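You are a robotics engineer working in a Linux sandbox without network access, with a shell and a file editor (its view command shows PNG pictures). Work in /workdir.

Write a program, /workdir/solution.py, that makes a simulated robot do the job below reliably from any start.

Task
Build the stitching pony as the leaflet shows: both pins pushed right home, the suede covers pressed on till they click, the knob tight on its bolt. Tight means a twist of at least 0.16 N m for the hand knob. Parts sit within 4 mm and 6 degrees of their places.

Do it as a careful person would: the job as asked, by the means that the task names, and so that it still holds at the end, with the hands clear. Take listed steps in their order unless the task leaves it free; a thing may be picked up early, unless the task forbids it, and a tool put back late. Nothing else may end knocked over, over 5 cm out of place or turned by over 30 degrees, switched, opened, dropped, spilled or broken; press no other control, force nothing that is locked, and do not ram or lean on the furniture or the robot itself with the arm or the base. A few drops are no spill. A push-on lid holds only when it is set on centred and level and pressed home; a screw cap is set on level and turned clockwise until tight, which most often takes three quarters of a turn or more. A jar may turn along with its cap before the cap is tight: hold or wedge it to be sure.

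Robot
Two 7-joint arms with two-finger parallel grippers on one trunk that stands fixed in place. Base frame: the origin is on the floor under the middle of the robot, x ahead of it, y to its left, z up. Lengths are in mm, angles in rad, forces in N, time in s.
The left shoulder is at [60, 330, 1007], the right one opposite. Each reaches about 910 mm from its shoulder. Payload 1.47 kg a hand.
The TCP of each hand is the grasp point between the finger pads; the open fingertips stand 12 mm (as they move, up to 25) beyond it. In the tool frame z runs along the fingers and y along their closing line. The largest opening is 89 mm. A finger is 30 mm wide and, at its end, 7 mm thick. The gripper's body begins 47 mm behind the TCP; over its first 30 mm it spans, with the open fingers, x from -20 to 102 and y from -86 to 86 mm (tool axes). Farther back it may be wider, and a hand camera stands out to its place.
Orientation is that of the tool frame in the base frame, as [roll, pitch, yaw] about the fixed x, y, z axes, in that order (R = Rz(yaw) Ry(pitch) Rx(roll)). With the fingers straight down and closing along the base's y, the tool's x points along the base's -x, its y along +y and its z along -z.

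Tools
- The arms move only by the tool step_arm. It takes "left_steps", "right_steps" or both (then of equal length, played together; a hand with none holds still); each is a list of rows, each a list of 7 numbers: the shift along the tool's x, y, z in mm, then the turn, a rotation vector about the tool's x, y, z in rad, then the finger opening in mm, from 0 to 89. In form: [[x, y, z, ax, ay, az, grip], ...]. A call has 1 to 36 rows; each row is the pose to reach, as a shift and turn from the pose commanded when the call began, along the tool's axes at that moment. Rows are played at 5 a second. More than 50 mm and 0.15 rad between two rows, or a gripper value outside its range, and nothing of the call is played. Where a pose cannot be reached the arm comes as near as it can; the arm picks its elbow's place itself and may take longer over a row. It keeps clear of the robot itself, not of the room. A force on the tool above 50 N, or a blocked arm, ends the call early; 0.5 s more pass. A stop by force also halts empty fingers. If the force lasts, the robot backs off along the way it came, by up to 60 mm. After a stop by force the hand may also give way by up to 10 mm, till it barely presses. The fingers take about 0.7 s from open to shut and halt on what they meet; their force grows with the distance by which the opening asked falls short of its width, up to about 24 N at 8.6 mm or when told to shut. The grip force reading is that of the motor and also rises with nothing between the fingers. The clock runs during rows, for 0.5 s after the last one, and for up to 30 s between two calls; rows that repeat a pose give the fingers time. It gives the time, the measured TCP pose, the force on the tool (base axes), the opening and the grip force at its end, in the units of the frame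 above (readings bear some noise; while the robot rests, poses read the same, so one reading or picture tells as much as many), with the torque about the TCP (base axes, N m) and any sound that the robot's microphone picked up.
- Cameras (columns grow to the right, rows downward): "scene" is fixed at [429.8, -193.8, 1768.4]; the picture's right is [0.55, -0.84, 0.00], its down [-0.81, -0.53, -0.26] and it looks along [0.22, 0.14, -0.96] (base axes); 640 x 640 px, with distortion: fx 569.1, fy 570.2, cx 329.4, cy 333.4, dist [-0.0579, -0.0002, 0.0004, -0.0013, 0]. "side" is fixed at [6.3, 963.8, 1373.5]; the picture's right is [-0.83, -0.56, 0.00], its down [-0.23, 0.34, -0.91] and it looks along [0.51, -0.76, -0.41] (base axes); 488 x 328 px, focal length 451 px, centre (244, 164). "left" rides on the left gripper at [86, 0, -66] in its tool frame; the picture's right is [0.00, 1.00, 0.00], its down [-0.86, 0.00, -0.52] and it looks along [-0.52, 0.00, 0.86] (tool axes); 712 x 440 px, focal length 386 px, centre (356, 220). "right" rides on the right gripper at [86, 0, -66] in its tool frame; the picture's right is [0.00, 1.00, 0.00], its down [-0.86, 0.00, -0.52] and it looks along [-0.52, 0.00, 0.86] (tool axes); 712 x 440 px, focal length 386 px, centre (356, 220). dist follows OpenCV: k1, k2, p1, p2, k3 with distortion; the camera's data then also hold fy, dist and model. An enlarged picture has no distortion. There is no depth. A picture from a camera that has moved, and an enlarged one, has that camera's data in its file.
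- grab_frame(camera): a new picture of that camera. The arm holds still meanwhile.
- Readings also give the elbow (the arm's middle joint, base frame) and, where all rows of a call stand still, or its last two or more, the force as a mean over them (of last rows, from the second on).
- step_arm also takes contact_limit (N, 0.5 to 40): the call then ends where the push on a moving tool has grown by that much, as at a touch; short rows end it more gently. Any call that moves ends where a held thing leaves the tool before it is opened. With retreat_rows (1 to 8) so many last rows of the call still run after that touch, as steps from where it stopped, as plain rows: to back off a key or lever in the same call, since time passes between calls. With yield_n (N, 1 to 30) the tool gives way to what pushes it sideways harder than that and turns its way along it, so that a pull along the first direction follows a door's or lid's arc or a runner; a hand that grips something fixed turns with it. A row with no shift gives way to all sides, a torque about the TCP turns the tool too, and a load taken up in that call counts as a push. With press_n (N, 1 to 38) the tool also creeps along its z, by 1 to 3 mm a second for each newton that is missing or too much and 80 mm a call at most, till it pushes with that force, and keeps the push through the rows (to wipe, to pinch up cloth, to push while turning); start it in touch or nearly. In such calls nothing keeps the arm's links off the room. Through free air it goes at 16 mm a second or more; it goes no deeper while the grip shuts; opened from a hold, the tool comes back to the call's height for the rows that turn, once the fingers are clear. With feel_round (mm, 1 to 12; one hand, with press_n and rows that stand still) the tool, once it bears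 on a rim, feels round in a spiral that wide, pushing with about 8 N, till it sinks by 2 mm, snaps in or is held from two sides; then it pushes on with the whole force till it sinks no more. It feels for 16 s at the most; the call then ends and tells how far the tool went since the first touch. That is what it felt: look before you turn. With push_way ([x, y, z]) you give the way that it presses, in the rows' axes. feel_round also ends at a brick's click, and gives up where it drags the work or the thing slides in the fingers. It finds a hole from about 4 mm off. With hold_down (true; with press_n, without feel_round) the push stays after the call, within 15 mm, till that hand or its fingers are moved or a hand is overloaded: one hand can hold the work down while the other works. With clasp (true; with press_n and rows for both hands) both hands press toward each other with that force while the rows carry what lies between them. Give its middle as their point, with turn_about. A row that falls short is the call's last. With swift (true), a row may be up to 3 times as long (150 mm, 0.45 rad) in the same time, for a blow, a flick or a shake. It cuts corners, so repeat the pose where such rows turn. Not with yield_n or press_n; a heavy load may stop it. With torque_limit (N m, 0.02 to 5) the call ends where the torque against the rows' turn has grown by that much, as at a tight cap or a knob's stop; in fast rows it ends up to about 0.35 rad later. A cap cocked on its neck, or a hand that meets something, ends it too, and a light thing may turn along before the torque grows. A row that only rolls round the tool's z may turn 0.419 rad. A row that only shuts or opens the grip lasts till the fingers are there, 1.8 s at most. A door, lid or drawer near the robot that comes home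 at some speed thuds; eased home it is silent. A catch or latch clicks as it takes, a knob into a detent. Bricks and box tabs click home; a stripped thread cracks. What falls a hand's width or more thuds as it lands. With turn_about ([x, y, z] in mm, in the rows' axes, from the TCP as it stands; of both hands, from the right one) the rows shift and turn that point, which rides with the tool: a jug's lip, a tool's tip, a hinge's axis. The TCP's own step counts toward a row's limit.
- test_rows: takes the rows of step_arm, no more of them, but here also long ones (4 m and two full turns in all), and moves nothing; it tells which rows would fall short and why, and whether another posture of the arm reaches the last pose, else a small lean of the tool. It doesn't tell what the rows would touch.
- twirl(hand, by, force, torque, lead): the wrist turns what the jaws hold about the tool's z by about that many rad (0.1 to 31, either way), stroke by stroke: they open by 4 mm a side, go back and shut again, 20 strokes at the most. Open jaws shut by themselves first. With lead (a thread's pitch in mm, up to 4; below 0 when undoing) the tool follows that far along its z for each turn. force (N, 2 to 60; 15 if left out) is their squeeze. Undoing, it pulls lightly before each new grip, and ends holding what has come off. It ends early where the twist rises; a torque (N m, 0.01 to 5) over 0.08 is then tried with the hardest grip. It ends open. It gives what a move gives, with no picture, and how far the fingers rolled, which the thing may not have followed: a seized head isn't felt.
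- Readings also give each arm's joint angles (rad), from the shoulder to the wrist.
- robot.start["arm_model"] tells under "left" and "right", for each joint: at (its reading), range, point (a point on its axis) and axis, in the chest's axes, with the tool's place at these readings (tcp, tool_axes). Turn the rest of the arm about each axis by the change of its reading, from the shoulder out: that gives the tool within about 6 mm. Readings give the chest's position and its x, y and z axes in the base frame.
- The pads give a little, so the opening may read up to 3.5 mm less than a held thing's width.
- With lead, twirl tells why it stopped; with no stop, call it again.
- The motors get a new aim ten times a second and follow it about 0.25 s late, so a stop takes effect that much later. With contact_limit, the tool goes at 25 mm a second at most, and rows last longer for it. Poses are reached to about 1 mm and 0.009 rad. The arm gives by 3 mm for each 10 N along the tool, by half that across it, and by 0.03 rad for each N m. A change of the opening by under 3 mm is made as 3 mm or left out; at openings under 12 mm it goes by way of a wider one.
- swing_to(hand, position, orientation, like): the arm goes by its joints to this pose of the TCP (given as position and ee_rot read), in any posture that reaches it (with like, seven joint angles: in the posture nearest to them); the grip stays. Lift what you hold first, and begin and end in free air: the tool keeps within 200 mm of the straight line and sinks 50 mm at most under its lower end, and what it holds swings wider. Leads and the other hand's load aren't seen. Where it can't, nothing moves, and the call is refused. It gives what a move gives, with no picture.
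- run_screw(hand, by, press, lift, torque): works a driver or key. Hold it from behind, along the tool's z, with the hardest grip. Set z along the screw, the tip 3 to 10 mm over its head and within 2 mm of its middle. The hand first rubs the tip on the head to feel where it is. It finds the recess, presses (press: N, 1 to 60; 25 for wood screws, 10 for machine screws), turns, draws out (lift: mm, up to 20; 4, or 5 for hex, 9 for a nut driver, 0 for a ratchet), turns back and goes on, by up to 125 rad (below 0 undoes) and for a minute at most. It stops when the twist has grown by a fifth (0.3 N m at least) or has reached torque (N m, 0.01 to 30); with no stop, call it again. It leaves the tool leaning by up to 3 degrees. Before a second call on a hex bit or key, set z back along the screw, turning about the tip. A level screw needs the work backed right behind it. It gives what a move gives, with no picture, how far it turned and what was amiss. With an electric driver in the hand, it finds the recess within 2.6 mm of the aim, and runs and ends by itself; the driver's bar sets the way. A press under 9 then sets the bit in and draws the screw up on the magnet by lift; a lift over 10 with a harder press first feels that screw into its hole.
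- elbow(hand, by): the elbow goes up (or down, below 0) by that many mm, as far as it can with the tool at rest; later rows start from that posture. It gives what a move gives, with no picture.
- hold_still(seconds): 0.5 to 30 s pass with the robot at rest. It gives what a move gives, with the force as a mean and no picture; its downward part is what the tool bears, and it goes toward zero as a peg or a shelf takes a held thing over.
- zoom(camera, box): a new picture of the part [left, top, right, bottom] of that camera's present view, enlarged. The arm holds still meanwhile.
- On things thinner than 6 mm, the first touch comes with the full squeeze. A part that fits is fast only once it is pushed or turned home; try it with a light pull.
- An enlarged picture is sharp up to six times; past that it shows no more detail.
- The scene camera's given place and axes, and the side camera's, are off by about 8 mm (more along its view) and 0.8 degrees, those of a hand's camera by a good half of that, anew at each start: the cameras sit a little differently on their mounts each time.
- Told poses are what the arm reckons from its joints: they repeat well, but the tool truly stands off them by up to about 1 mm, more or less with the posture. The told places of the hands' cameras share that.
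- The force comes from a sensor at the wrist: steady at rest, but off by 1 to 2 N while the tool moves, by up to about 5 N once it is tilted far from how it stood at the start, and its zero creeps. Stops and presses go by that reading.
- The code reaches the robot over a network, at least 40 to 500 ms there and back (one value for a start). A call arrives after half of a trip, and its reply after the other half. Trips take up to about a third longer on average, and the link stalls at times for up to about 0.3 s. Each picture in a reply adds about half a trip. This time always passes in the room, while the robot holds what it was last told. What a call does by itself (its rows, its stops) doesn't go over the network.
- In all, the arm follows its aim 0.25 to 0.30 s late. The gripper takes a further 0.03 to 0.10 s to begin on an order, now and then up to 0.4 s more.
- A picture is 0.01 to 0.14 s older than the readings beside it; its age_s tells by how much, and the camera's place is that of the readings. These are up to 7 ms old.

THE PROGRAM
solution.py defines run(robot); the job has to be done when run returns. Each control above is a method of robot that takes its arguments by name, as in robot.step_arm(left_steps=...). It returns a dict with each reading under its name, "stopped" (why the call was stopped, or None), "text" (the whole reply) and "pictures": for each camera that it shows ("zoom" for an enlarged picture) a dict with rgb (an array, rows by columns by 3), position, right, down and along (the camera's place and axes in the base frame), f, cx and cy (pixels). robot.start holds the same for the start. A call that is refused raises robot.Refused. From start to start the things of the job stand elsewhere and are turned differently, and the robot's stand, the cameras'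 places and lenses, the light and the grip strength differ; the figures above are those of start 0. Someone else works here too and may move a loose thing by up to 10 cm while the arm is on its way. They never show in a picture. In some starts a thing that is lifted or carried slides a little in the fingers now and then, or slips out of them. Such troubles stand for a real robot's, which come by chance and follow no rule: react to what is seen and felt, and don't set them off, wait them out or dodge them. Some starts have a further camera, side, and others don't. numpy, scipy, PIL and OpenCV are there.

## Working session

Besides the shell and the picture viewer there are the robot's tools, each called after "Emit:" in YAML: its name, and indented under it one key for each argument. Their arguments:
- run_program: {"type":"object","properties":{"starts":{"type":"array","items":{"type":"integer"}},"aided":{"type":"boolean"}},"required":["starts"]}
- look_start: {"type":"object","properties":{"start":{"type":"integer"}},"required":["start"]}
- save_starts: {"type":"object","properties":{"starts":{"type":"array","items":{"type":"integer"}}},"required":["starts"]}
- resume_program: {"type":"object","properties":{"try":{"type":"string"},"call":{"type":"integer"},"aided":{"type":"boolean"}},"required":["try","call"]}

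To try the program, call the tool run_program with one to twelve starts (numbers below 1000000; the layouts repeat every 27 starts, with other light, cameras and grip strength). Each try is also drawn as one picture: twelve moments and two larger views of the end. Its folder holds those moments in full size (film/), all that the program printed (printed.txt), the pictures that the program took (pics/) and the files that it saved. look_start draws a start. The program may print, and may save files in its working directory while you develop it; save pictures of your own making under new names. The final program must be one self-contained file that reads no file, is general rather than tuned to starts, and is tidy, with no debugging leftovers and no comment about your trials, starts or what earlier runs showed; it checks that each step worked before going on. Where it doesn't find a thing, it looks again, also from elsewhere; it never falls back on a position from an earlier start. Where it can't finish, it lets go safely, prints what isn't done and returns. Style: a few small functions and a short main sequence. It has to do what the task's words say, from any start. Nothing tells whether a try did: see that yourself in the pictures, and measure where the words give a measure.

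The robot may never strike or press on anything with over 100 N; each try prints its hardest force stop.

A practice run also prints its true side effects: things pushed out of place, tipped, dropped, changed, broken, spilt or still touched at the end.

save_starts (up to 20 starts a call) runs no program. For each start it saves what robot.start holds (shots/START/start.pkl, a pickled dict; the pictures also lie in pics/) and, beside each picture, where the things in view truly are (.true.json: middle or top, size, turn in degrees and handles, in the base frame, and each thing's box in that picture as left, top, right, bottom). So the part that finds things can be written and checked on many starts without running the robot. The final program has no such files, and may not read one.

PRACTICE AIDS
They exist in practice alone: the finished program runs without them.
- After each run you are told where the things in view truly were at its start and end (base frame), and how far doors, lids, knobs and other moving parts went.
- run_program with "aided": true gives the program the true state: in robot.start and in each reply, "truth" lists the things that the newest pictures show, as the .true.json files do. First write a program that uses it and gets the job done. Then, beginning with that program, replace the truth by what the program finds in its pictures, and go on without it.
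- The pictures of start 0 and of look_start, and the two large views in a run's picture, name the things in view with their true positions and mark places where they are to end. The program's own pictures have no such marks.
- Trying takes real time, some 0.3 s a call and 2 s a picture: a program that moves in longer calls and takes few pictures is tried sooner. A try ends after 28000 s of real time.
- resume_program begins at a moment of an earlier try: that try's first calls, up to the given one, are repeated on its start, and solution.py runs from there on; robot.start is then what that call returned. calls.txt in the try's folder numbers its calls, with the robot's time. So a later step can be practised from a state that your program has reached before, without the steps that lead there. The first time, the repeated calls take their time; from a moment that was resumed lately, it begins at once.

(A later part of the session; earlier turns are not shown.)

View /tmp/m.png

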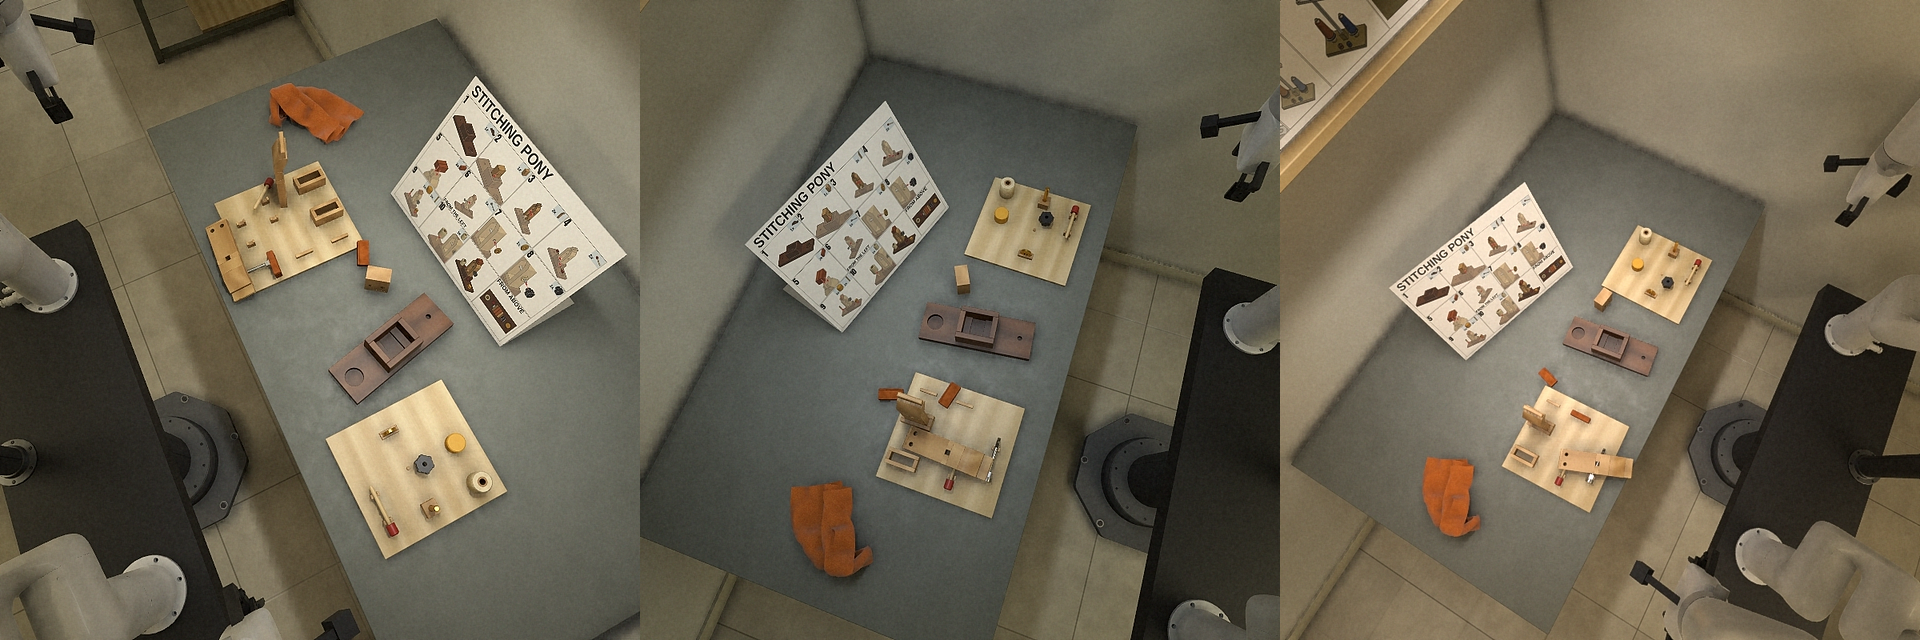

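```bash
cd /workdir && wc -l src/*.py dev/*.py
```

```text
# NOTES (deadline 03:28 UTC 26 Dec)
Leaflet order: 1 base; 2 spacer into socket middle (holes low, along base axis); 3 two jaws (bent inward); 4 two pins from opposite ends;
5 two covers; 6 bolt from the post-hole end ("left"); 7 washer; 8 knob (hub first); 9 wax into recess + post into small hole; 10 reel on post.
Layouts (27): base any yaw; jaws standing/leaning/lying on things; covers lying; spacer sometimes lying; pins sometimes off cradle.
shots/0..19,27,28 saved (layouts 20..26 kept unseen so far). Table z=740, boards' top 749.
Table axis-aligned, 1350x800; right wall y = (mid between boards) - 675 +-15 (worst -620); leaflet = A-frame 420 wide, foot x 750-920, yaw +-15.
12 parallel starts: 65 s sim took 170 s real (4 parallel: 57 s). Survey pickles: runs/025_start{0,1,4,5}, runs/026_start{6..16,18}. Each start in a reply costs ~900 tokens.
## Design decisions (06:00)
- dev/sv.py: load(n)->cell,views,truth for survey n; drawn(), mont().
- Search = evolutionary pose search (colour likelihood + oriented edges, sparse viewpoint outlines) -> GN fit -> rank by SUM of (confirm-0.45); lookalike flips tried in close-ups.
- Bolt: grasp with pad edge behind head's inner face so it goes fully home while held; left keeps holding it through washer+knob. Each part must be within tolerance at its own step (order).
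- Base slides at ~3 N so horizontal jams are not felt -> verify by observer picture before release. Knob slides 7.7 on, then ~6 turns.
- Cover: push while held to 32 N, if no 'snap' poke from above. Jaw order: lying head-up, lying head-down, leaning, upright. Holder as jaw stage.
  234 src/a_geometry.py
  103 src/b_parts.py
  134 src/c_vision.py
   84 src/e_kinematics.py
  200 src/f_arms.py
   99 src/g_grasps.py
    7 dev/build.py
   91 dev/core0.py
   88 dev/exp.py
   42 dev/fake.py
  114 dev/fit0.py
    5 dev/lab.py
   10 dev/mont.py
   21 dev/s1.py
   10 dev/show.py
   25 dev/sv.py
   14 dev/truth.py
 1281 total
```

```bash
cd /workdir && cat src/a_geometry.py src/b_parts.py
```

```text
import collections
import functools
import itertools

import cv2
import numpy as np
from scipy.linalg import block_diag
from scipy.sparse.csgraph import dijkstra
from scipy.spatial import ConvexHull
from scipy.spatial.distance import cdist
from scipy.spatial.transform import Rotation

# ---------------------------------------------------------------- geometry

X, Y, Z = np.eye(3)
rad = np.radians
norm = np.linalg.norm


def unit(v):
    v = np.asarray(v, float)
    return v / np.maximum(norm(v, axis=-1, keepdims=True), 1e-12)


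def pose(R=np.eye(3), p=(0, 0, 0)):
    T = np.eye(4)
    T[:3, :3], T[:3, 3] = R, p
    return T


def shift(*p):
    return pose(p=np.ravel(p))


def turn(vector, about=(0, 0, 0)):
    R = Rotation.from_rotvec(vector).as_matrix()
    return pose(R, about - R @ about)


def inv(T):
    return pose(T[:3, :3].T, -T[:3, :3].T @ T[:3, 3])


def apply(T, points):
    return np.asarray(points) @ T[:3, :3].T + T[:3, 3]


def rotvec(T):
    return Rotation.from_matrix(T[:3, :3]).as_rotvec()


def frame(z, x, p=(0, 0, 0)):
    """The pose at p with this z axis and its x axis as near to x as can be."""
    z = unit(z)
    y = unit(np.cross(z, np.asarray(x) + [1e-7, 2e-7, 3e-7]))
    return pose(np.c_[np.cross(y, z), y, z], p)


def blend(A, B, share):
    D = inv(A) @ B
    return A @ pose(turn(rotvec(D) * share)[:3, :3], D[:3, 3] * share)


def box(xs, ys, zs):
    return np.array(list(itertools.product(xs, ys, zs)), float)


def ring(radius, z, sides=24):
    a = np.arange(sides) * 2 * np.pi / sides
    return np.c_[radius * np.cos(a), radius * np.sin(a), np.full(sides, z)]


def lathe(*profile):
    return np.vstack([ring(radius, z) for radius, z in profile])


def prism(profile, half):
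    return np.array([(x, y, z) for x, z in profile for y in (-half, half)], float)


def mark(loop, normal, at):
    """The outline of a hole in the face with this normal."""
    return apply(frame(normal, Y, at), loop), np.asarray(normal, float)


def oblong(a, b):
    return np.array([(-a, -b, 0), (a, -b, 0), (a, b, 0), (-a, b, 0)], float)


class Shape:
    """A union of convex solids, with marks (outlines of holes) on their faces."""

    def __init__(self, solids, marks=(), step=3.0):
        self.hulls = [ConvexHull(s) for s in solids]
        self.planes = [np.unique(h.equations.round(5), axis=0) for h in self.hulls]
        self.corners = np.vstack(solids)
        self.low, self.high = self.corners.min(0), self.corners.max(0)
        self.middle, self.radius = (self.low + self.high) / 2, norm(self.high - self.low) / 2
        self.marks, self.step = marks, step

    def edges(self):
        """Rows of point, tangent, the normals on both sides, and whether the edge is sharp."""
        lines = [line for hull in self.hulls for line in self._hull_lines(hull)]
        edges = self._real(self._sample(lines, self.step))
        lines = [(a, b, n, n, 1) for loop, n in self.marks for a, b in zip(loop, np.roll(loop, 1, 0))]
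        return np.vstack([edges, self._sample(lines, self.step)]) if lines else edges

    def skin(self):
        """Points spread over the surface."""
        step = max(self.step, 4.0)
        skin = np.vstack([h.points[h.vertices] for h in self.hulls] + [self._skin(h, step) for h in self.hulls])
        skin = skin[self.distance(skin) > -0.3]
        return skin[np.sort(np.unique((skin / step).round(), axis=0, return_index=True)[1])]

    @functools.cache
    def spread(self, step):
        """Points on the surface, about this far apart."""
        return self.skin[np.unique((self.skin / step).round(), axis=0, return_index=True)[1]]

    @staticmethod
    def _hull_lines(hull):
        for i, others in enumerate(hull.neighbors):
            for k, j in enumerate(others):
                n, m = hull.equations[i, :3], hull.equations[j, :3]
                if j > i and n @ m < 0.9999:
                    yield (*hull.points[np.delete(hull.simplices[i], k)], n, m, n @ m < 0.9)

    @staticmethod
    def _sample(lines, step):
        rows = []
        for a, b, n, m, sharp in lines:
            count = max(1, round(norm(b - a) / step))
            rows += [np.r_[a + (b - a) * (k + 0.5) / count, unit(b - a), n, m, sharp] for k in range(count)]
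        return np.array(rows)

    def _real(self, edges):
        """Leave out the seams where two solids meet flush."""
        p, n, m = edges[:, :3], edges[:, 6:9], edges[:, 9:12]
        cos = (n * m).sum(1, keepdims=True)
        shut_n = self.distance(p + 0.1 * n - 0.3 * unit(m - cos * n)) < 0
        shut_m = self.distance(p + 0.1 * m - 0.3 * unit(n - cos * m)) < 0
        hollow = self.distance(p + 0.3 * unit(n + m)) < 0
        return edges[~(shut_n | shut_m) | (hollow & (shut_n != shut_m))]

    @staticmethod
    def _skin(hull, step):
        points = []
        for a, b, c in hull.points[hull.simplices]:
            n = int(max(norm(b - a), norm(c - a), norm(c - b)) / step) + 1
            u, v = np.triu_indices(n + 1)
            points.append(a + np.outer(u / n, b - a) + np.outer(1 - v / n, c - a))
        return np.vstack(points)

    def distance(self, points):
        """A lower bound on the distance from the shape, below zero inside it."""
        return np.min([(planes[:, :3] @ points.T + planes[:, 3:]).max(0) for planes in self.planes], axis=0)

    def hides(self, points, eye, margin=-0.25):
        """Whether the shape, grown by the margin, lies between each point and the eye."""
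        hidden = np.zeros(len(points), bool)
        for planes in self.planes:
            a = planes[:, :3] @ points.T + planes[:, 3:] - margin
            b = (planes[:, :3] @ eye + planes[:, 3] - margin)[:, None]
            t = a / np.where(np.abs(a - b) < 1e-9, 1e-9, a - b)
            enter = np.where((a > 0) & (b <= 0), t, 0).max(0)
            leave = np.where((a <= 0) & (b > 0), t, 1).min(0)
            hidden |= (enter < leave) & ~((a > 0) & (b > 0)).any(0)
        return hidden

    def outline(self, eye):
        """The edge samples that show from the eye."""
        e = self.edges
        sight = unit(eye - e[:, :3])
        a, b = (sight * e[:, 6:9]).sum(1), (sight * e[:, 9:12]).sum(1)
        e = e[((a > 0) != (b > 0)) | ((e[:, 12] > 0) & (np.minimum(a, b) > 0.12))]
        return e[~self.hides(e[:, :3], eye)]


class Balls:
    """A union of spheres, to stand for an arm."""

    def __init__(self, centres, radii):
        self.centres, self.radii = centres, radii
        self.low, self.high = (centres - radii[:, None]).min(0), (centres + radii[:, None]).max(0)
        self.middle, self.radius = (self.low + self.high) / 2, norm(self.high - self.low) / 2

    def distance(self, points):
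        return (cdist(self.centres, points) - self.radii[:, None]).min(0)

    def hides(self, points, eye, margin=0.0):
        sight, offset = points - eye, self.centres - eye
        along = offset @ unit(sight).T
        aside = (offset**2).sum(1)[:, None] - along**2
        return ((aside < (self.radii[:, None] + margin) ** 2) & (along > 0) & (along < norm(sight, axis=1))).any(0)


class Thing:
    def __init__(self, kind, T, shape=None):
        self.kind, self.T, self.shape = kind, T, shape or SHAPES[kind]

    @property
    def middle(self):
        return apply(self.T, self.shape.middle)

    def at(self, T):
        return Thing(self.kind, T, self.shape)

    def hides(self, points, eye, margin):
        back = inv(self.T)
        return self.shape.hides(apply(back, points), apply(back, eye), margin)


def gap(points, things, cap=30.0, table=True):
    """How far the points are from the things and the table, up to the cap."""
    flat = points.reshape(-1, 3)
    gaps = np.minimum(flat[:, 2] - TABLE if table else np.full(len(flat), cap), cap)
    low, high = flat.min(0), flat.max(0)
    for thing in things:
        shape, middle = thing.shape, thing.middle
        if norm(np.clip(middle, low, high) - middle) < shape.radius + cap:
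            local = (flat - thing.T[:3, 3]) @ thing.T[:3, :3]
            inside = np.abs(local - shape.middle) < (shape.high - shape.low) / 2 + cap
            near = np.flatnonzero(inside[:, 0] & inside[:, 1] & inside[:, 2])
            if len(near):
                gaps[near] = np.minimum(gaps[near], shape.distance(local[near]))
    return gaps.reshape(points.shape[:-1])


def carry(poses, points):
    """The points at each of the poses."""
    poses = np.asarray(poses)
    return points @ np.swapaxes(poses[..., :3, :3], -1, -2) + poses[..., None, :3, 3]


# ---------------------------------------------------------------- the parts and the gripper (mm)

TABLE = 740.0
SIDES = (1, -1)
HALF_TURN = turn(np.pi * Z)


def block(x, y, dx, dy, top, foot=9):
    return box((x - dx / 2, x + dx / 2), (y - dy / 2, y + dy / 2), (foot, top))


def walls(x, y, outer, inner, top, foot=9):
    (a, b), (c, d) = outer, inner
    return [block(x, y + s * (b + d) / 4, a, (b - d) / 2, top, foot) for s in SIDES] + [
        block(x + s * (a + c) / 4, y, (a - c) / 2, d, top, foot) for s in SIDES]


def cradle(x, y, slot, floor):
    return [block(x, y, 8, slot + 8, floor)] + [block(x, y + s * (slot / 2 + 2), 8, 4, floor + 6, floor) for s in SIDES]


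def bores(radius, x, y, z):
    return [mark(ring(radius, 0, 12), s * X, (s * x, k * y, z)) for s in SIDES for k in SIDES]


SHAPES = {
    "base": Shape(
        [block(0, 0, 260, 90, 18, 0), *walls(0, 0, (87.1, 75.5), (63.3, 50.7), 57.9, 18)]
        + [block(s * 23.55, 0, 16.2, 50.7, 25.8, 18) for s in SIDES],
        [mark(ring(5.1, 0, 12), Z, (-100, 0, 18)), mark(ring(19, 0), Z, (100, 0, 18))]
        + [mark(ring(5, 0, 12), s * k * X, (s * x, -12 * s, 43)) for s in SIDES for k, x in ((1, 43.55), (-1, 31.65))]),
    "spacer": Shape([np.r_[block(0, 0, 30, 50, 56, 4), block(0, 0, 28, 48, 0, 0)]], bores(4.8, 15, 12, 25)),
    "jaw": Shape(
        [np.r_[block(0, 0, 16, 50, 130, 4), block(0, 0, 13.4, 47.4, 0, 0)],
         prism([(-8, 130), (8, 130), (22, 164), (22, 170), (6, 170), (-8, 146)], 25),
         np.r_[block(14, 0, 8, 48, 188.5, 170), block(14, 0, 5, 46, 190, 190)]],
        bores(4.8, 8, 12, 17) + [mark(oblong(5.3, 5.3), s * X, (s * 8, 0, 100)) for s in SIDES]),
    "pin": Shape([lathe((8, -20), (9, -19), (9, 0)), lathe((4, 0), (4, 66.5), (1.8, 74))], step=2),
    "cover": Shape([block(0, 0, 14.5, 54.5, 24.4, 0)], [mark(oblong(24.4, 4.5), -Z, (0, 0, 0))], step=2),
    "bolt": Shape([lathe((10, -10), (11, -9), (11, 0)), block(0, 0, 10.1, 10.1, 12, 0),
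                   lathe((4, 12), (4, 84.5), (3, 85.5))], step=2),
    "washer": Shape([lathe((13.7, -2.8), (13.7, 2.8))], [mark(ring(4.6, 0), s * Z, s * 2.8 * Z) for s in SIDES], step=2),
    "knob": Shape(
        [lathe((9.5, 0), (9.5, 10)), lathe((15.7, 10), (15.7, 27))]
        + [np.r_[ring(4, 10.1, 16), ring(4, 26.9, 16)] + p for p in ring(14, 0, 6)],
        [mark(ring(4.2, 0), Z, 27 * Z), mark(ring(4.2, 0), -Z, 0 * Z)], step=2),
    "post": Shape([lathe((4.2, 0), (5, 0.8), (5, 69.2), (4.2, 70))], step=2),
    "wax": Shape([lathe((17.5, 0), (17.9, 1), (17.9, 24), (16, 26))], step=2),
    "reel": Shape([lathe((16.8, 0), (18.5, 2.7), (18.5, 43.3), (16.8, 46))],
                  [mark(ring(r, 0), s * Z, (23 + 23 * s) * Z) for r in (5.4, 9.2) for s in SIDES], step=2),
    "jaw board": Shape(
        [block(0, 0, 240, 260, 9, 0), *walls(-70, 85, (34, 68), (18, 52), 37), *walls(20, 85, (34, 68), (18, 52), 37),
         block(85, 85, 7, 40, 19), block(85, 0, 7, 40, 19), *cradle(-70, -25, 9, 20), *cradle(-20, -25, 9, 20),
         *cradle(-40, -95, 12, 19), *cradle(15, -95, 9, 20)], step=5),
    "parts board": Shape(
        [block(0, 0, 240, 260, 9, 0), *walls(-75, -15, (15, 37), (7, 29), 16), block(0, -15, 7, 7, 15),
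         block(80, -15, 28, 28, 29), block(80, 85, 8, 8, 15), *cradle(13, -95, 9, 20), *cradle(63, -95, 9, 20)], step=5),
}


def fingertip(width):
    """How far the fingertips stand beyond the TCP: they swing forward as they shut."""
    return np.sqrt(55**2 - (width / 2 - 9) ** 2) - 30.2


def pads(width):
    """The finger plates and their pads, as the hand's own camera sees them."""
    tip, arc = fingertip(width), np.linspace(0, np.pi / 2, 5)
    solids = []
    for half, end, ys in ((16, tip, (2, 6)), (15, tip - 1, (0, 2))):
        rim = [(s * (half - 5 + 5 * np.cos(a)), end - 5 + 5 * np.sin(a)) for s in SIDES for a in arc]
        rim += [(s * half, tip - 41) for s in SIDES]
        solids += [np.array([(x, s * (width / 2 + y), z) for x, z in rim for y in ys]) for s in SIDES]
    return solids


@functools.cache
def fingers(width):
    tip, y = fingertip(width), width / 2
    solids = pads(width)
    for s in SIDES:
        solids += [box((-8.5, 8.5), (s * (y + 6), s * (y + 11)), (tip - 41, tip - 6)),
                   box((-14, 14), (s * (y + 3), s * (y + 20)), (tip - 56, tip - 37))]
    return Shape(solids)


@functools.cache
def palm(width):
    tip, y = fingertip(width), width / 2
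    links = [np.r_[box((-14, 14), (s * (y + 3), s * (y + 34)), (tip - 68, tip - 52)),
                   box((-9, 9), (s * 15, s * (y + 41)), (-97, -78))] for s in SIDES]
    body = np.r_[box((-20, 30), (-40, 40), (-47,)), box((-26, 32), (-52, 52), (-80,)), ring(41, -150, 12)]
    camera = prism([(73, -72), (96, -59), (109, -84), (85, -100)], 15)
    strut = prism([(33, -115), (33, -128), (86, -94), (80, -85)], 6)
    wrist = np.r_[ring(41, -150, 12), ring(41, -200, 12)]
    return Shape([*links, body, camera, strut, wrist, box((-57, -28), (-18, 18), (-122, -78))], step=10)


@functools.cache
def hand_points(width, step):
    return np.r_[fingers(width).spread(step), palm(width).spread(1.6 * step + 4)]
```

```bash
cd /workdir && cat src/c_vision.py src/e_kinematics.py
```

```text
# ---------------------------------------------------------------- fitting shapes to pictures

class View:
    """A picture without distortion. Its lens is a Thing whose pose corrects the camera's told place."""

    def __init__(self, picture, lens, blockers=()):
        self.rgb, self.f, self.lens, self.blockers = picture["rgb"], picture["f"], lens, list(blockers)
        self.centre = np.array([picture["cx"], picture["cy"]]) - 0.5
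        axes = np.c_[picture["right"], picture["down"], picture["along"]]
        self.told = pose(Rotation.from_matrix(axes).as_matrix(), picture["position"])
        self.levels = [cv2.GaussianBlur(self.rgb.astype(np.float32), (0, 0), 0.7)]
        for _ in range(3):
            self.levels.append(cv2.pyrDown(self.levels[-1]))

    @property
    def T(self):
        return self.told @ self.lens.T

    @property
    def eye(self):
        return self.T[:3, 3]

    def project(self, points):
        local = apply(inv(self.T), points)
        return self.f * local[..., :2] / np.maximum(local[..., 2:], 1) + self.centre, local[..., 2]

    def rays(self, pixels):
        flat = (np.asarray(pixels) - self.centre) / self.f
        return unit(np.concatenate([flat, np.ones_like(flat[..., :1])], -1)) @ self.T[:3, :3].T

    def covers(self, pixels, border=0):
        height, width = self.rgb.shape[:2]
        u, v = pixels[..., 0], pixels[..., 1]
        return (u > border) & (v > border) & (u < width - 1 - border) & (v < height - 1 - border)


def in_sight(points, eye, things, margin=1.0):
    """Which points no thing hides from the eye."""
    seen, centre = np.ones(len(points), bool), points.mean(0)
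    spread, sight = norm(points - centre, axis=1).max(), centre - eye
    for thing in things:
        nearest = eye + sight * np.clip((thing.middle - eye) @ sight / (sight @ sight), 0, 1)
        if norm(thing.middle - nearest) < thing.shape.radius + spread + margin:
            seen &= ~thing.hides(points, eye, margin)
    return seen


def edge_offsets(view, pixels, tangents, reach):
    """How far (px) across each pixel's tangent the likeliest edge lies, and how sure that is."""
    level = int(np.clip(np.log2(reach / 6), 0, 3))
    scale, normals = 2**level, tangents[:, ::-1] * [1, -1]
    count = int(2 * reach / scale) + 3
    steps = np.arange(-count, count + 1) / 2
    lines = pixels[:, None] / scale + steps[:, None] * normals[:, None]
    profile = sum(cv2.remap(view.levels[level], (lines + k * tangents[:, None]).astype(np.float32), None,
                            cv2.INTER_CUBIC, borderMode=cv2.BORDER_REPLICATE) for k in (-1.5, 0, 1.5)) / 3
    slope = norm((profile[:, 2:] - profile[:, :-2]) / (profile.mean(1, keepdims=True) + 25), axis=2)
    before, here, after, steps = slope[:, :-2], slope[:, 1:-1], slope[:, 2:], steps[2:-2]
    merit = ((here >= after) & (here > before)) * np.sqrt(here) * np.exp(-(steps * scale / reach) ** 2)
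    best = np.arange(len(pixels)), merit.argmax(1)
    a, b, c = before[best], here[best], after[best]
    offsets = steps[best[1]] + np.clip((a - c) / np.minimum(a - 2 * b + c, -1e-6), -1, 1) / 4
    return offsets * scale, np.clip((b - 0.02) / 0.06, 0, 1) * (merit[best] > 0)


def match_edges(view, thing, reach, others):
    """For the thing's edges in sight: point, direction across, offset (mm), sureness and pixel size (mm)."""
    edges = thing.shape.outline(apply(inv(thing.T), view.eye))
    points = apply(thing.T, edges[:, :3])
    pixels, depth = view.project(points)
    keep = view.covers(pixels, 4) & (depth > 20)
    if keep.sum() > 2:
        keep &= in_sight(points, view.eye, others)
    if keep.sum() < 3:
        return None
    points, pixels, size = points[keep], pixels[keep], depth[keep] / view.f
    tangents = unit(view.project(points + 0.1 * edges[keep, 3:6] @ thing.T[:3, :3].T)[0] - pixels)
    offsets, sure = edge_offsets(view, pixels, tangents, max(2.5, reach / np.median(size)))
    normals = tangents[:, ::-1] * [1, -1]
    across = np.c_[normals, -((pixels - view.centre) * normals).sum(1) / view.f] @ view.T[:3, :3].T
    return points, across, offsets * size, sure, size


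def trust(turns, shifts, T=np.eye(4)):
    """The weight of a pose that is known to these standard deviations along the axes of T."""
    R = np.kron(np.eye(2), T[:3, :3])
    return R @ np.diag(np.r_[np.ones(3) * turns, np.ones(3) * shifts] ** -2.0) @ R.T


LOOSE = trust(0.15, 10)
LEVEL = trust((0.001, 0.001, 0.2), (10, 10, 0.7))
MOUNT = trust(0.015, 8)


def fit(free, views, reaches, others=()):
    """Move the free things and lenses, given with their trust, until their edges lie on the pictures' edges."""
    slots = {thing: slice(6 * k, 6 * k + 6) for k, thing in enumerate(free)}
    starts, prior = {thing: thing.at(thing.T) for thing in free}, block_diag(*free.values())
    bodies = [thing for thing in free if thing.kind != "lens"]
    for reach in reaches:
        rows = [np.zeros((1, len(prior) + 2))]
        for view in views:
            own = [(t, []) for t in getattr(view, "marks", ()) if view.lens in free]
            for thing, rest in own + [(t, [o for o in (*others, *bodies, *view.blockers) if o is not t]) for t in bodies]:
                if found := match_edges(view, thing, reach, rest):
                    points, across, offsets, sure, size = found
                    row = np.zeros((len(points), len(prior)))
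                    if thing in free:
                        row[:, slots[thing]] = np.c_[np.cross(points - thing.middle, across), across]
                    if view.lens in free:
                        R = view.told[:3, :3]
                        row[:, slots[view.lens]] = -np.c_[np.cross(points - view.eye, across) @ R, across @ R]
                    rows.append(np.c_[row, offsets, 0.1 * sure / (0.2**2 + size**2)])
        rows = np.vstack(rows)
        J, offsets, weights = rows[:, :-2], rows[:, -2], rows[:, -1]
        moved = np.concatenate([np.r_[rotvec(t.T @ inv(s.T)), t.middle - s.middle] for t, s in starts.items()])
        step = np.zeros(len(prior))
        for share in (1, 0.6, 0.4, 0.25, 0.25):
            JW = J.T * (weights / (1 + ((offsets - J @ step) / (reach * share)) ** 2) ** 2)
            step = np.linalg.solve(JW @ J + prior, JW @ offsets - prior @ moved)
        for thing, slot in slots.items():
            thing.T = shift(step[slot][3:]) @ turn(step[slot][:3], thing.middle) @ thing.T


def agreement(thing, views, others=()):
    """The share of the thing's edges in sight that the pictures confirm."""
    marks = [np.zeros(5)]
    for view in views:
        if found := match_edges(view, thing, 1.2, [o for o in (*others, *view.blockers) if o is not thing]):
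            _, _, offsets, sure, size = found
            marks.append(sure * np.exp(-((offsets / (0.6 + size)) ** 2)))
    return np.concatenate(marks).mean()


# ---------------------------------------------------------------- the arms' kinematics

UPPER, FORE, WRIST = np.array([52.5, 0, 293]), np.array([-77.5, 0, 342.5]), np.array([-76, 0, 246.8])
FLANGE = np.diag([-1.0, -1.0, 1.0])
CAMERA = frame([-0.5173, 0, 0.8558], Y, [86, 0, -66])


def about_z(angle):
    c, s, o = np.cos(angle), np.sin(angle), np.zeros_like(angle)
    return np.stack([c, -s, o, s, c, o, o, o, o + 1], -1).reshape(np.shape(angle) + (3, 3))


def about_y(angle):
    c, s, o = np.cos(angle), np.sin(angle), np.zeros_like(angle)
    return np.stack([c, o, s, o, o + 1, o, -s, o, c], -1).reshape(np.shape(angle) + (3, 3))


class Chain:
    RADII = np.array([62, 62, 65, 65, 55, 52, 48, 48, 48, 48, 48, 48, 50, 48, 46, 44], float)

    def __init__(self, model, chest):
        self.shoulder = np.add(model["point"][0], chest)
        self.low, self.high = np.array(model["range"]).T
        self.signs = np.where(np.arange(7) % 2, 1, np.sign(model["axis"][0][2]))
        joints = self.inverse(frame(-Z, X, self.shoulder + (220, np.sign(self.shoulder[1]) * 115, 70)))
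        self.rest = joints[self.awkwardness(joints, self.forward(joints)[1]).argmin()]

    def forward(self, joints):
        """The tool's poses, and the centres of the balls that cover the links."""
        q = np.moveaxis(joints * self.signs, -1, 0)
        upper = about_z(q[0]) @ about_y(q[1]) @ about_z(q[2])
        fore = upper @ about_y(q[3])
        hand = fore @ about_z(q[4]) @ about_y(q[5])
        elbow = self.shoulder + upper @ UPPER
        wrist = elbow + fore @ FORE
        tools = np.tile(np.eye(4), q[0].shape + (1, 1))
        tools[..., :3, :3], tools[..., :3, 3] = hand @ about_z(q[6]) @ FLANGE, wrist + hand @ WRIST
        balls = [self.shoulder + upper @ (0, 0, z) for z in (90, 190)]
        balls += [elbow + upper @ (0, 30 * s, 0) for s in SIDES] + [elbow + fore @ (-77.5, 0, z) for z in (70, 150)]
        balls += [wrist + hand @ (0, y * s, 0) - fore @ (0, 0, z) for s in SIDES for y, z in ((25, 130), (45, 65), (45, 0))]
        balls += [wrist + hand @ p for p in ((0, 0, 0), (-40, 0, 10), (-76, 0, 0), (-76, 0, 45))]
        return tools, np.stack(balls, -2)

    def inverse(self, T):
        """All postures that give the tool this pose, on a grid over the last joint."""
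        q7 = np.linspace(-2.9, 2.9, 160)
        hand = T[:3, :3] @ FLANGE @ about_z(-q7)
        wrist = T[:3, 3] - self.shoulder - hand @ WRIST
        cos = ((wrist**2).sum(1) - UPPER @ UPPER - FORE @ FORE) / (2 * norm(UPPER) * norm(FORE))
        q4 = np.arccos(unit(UPPER) @ unit(FORE)) + np.arccos(np.clip(cos, -1, 1))
        x, y, z = np.einsum("nij,ni->jn", hand, wrist)
        rise = (about_y(-q4) @ UPPER + FORE)[:, 2] / np.hypot(x, z)
        found = []
        for s, t in itertools.product(SIDES, SIDES):
            q6 = s * np.arccos(np.clip(rise, -1, 1)) - np.arctan2(x, z)
            q5 = np.pi - np.arctan2(y, np.cos(q6) * x + np.sin(q6) * z)
            R = hand @ about_y(-q6) @ about_z(-q5) @ about_y(-q4)
            q1, q3 = np.arctan2(t * R[:, 1, 2], t * R[:, 0, 2]), np.arctan2(t * R[:, 2, 1], -t * R[:, 2, 0])
            q = np.c_[q1, t * np.arccos(np.clip(R[:, 2, 2], -1, 1)), q3, q4, q5, q6, q7]
            found.append(q[(np.abs(cos) < 1) & (np.abs(rise) < 1)])
        joints = (np.vstack(found) * self.signs + np.pi) % (2 * np.pi) - np.pi
        return joints[self.allows(joints)]

    def allows(self, joints):
        within = ((joints > self.low + 0.12) & (joints < self.high - 0.12)).all(1)
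        return within & (np.abs(joints[:, 0]) < 2) & (joints[:, 3] > 0.55) & (np.abs(joints[:, 5] - 0.5) < 1.8)

    def strain(self, tools):
        """A quick price for tool poses near the end of the reach or pointing upward; infinite beyond it."""
        z = tools[..., :3, 2]
        axis = tools[..., :3, 3] - WRIST[2] * z - self.shoulder
        along = (axis * z).sum(-1)
        span = np.hypot(along, norm(axis - along[..., None] * z, axis=-1) + WRIST[0])
        price = np.maximum(span - 610, 0) / 20 + np.maximum(z[..., 2] + 0.3, 0) * 2 + np.maximum(-z[..., 0], 0)
        return np.where((span < 644) & (z[..., 2] < 0.3), price, np.inf)

    def awkwardness(self, joints, balls):
        limits = np.maximum(0.55 - np.minimum(joints - self.low, self.high - joints), 0).sum(-1)
        wrist = np.maximum(np.abs(joints[..., 5] - 0.6) - 1.3, 0)
        low_elbow = np.maximum(self.shoulder[2] + 90 - balls[..., 2:4, 2].mean(-1), 0)
        twist = (joints[..., ::2] ** 2 * (0.1, 0.2, 0.04, 0.04)).sum(-1)
        return 3 * limits + 2 * wrist + 3 * np.maximum(0.85 - joints[..., 3], 0) + low_elbow / 120 + twist
```

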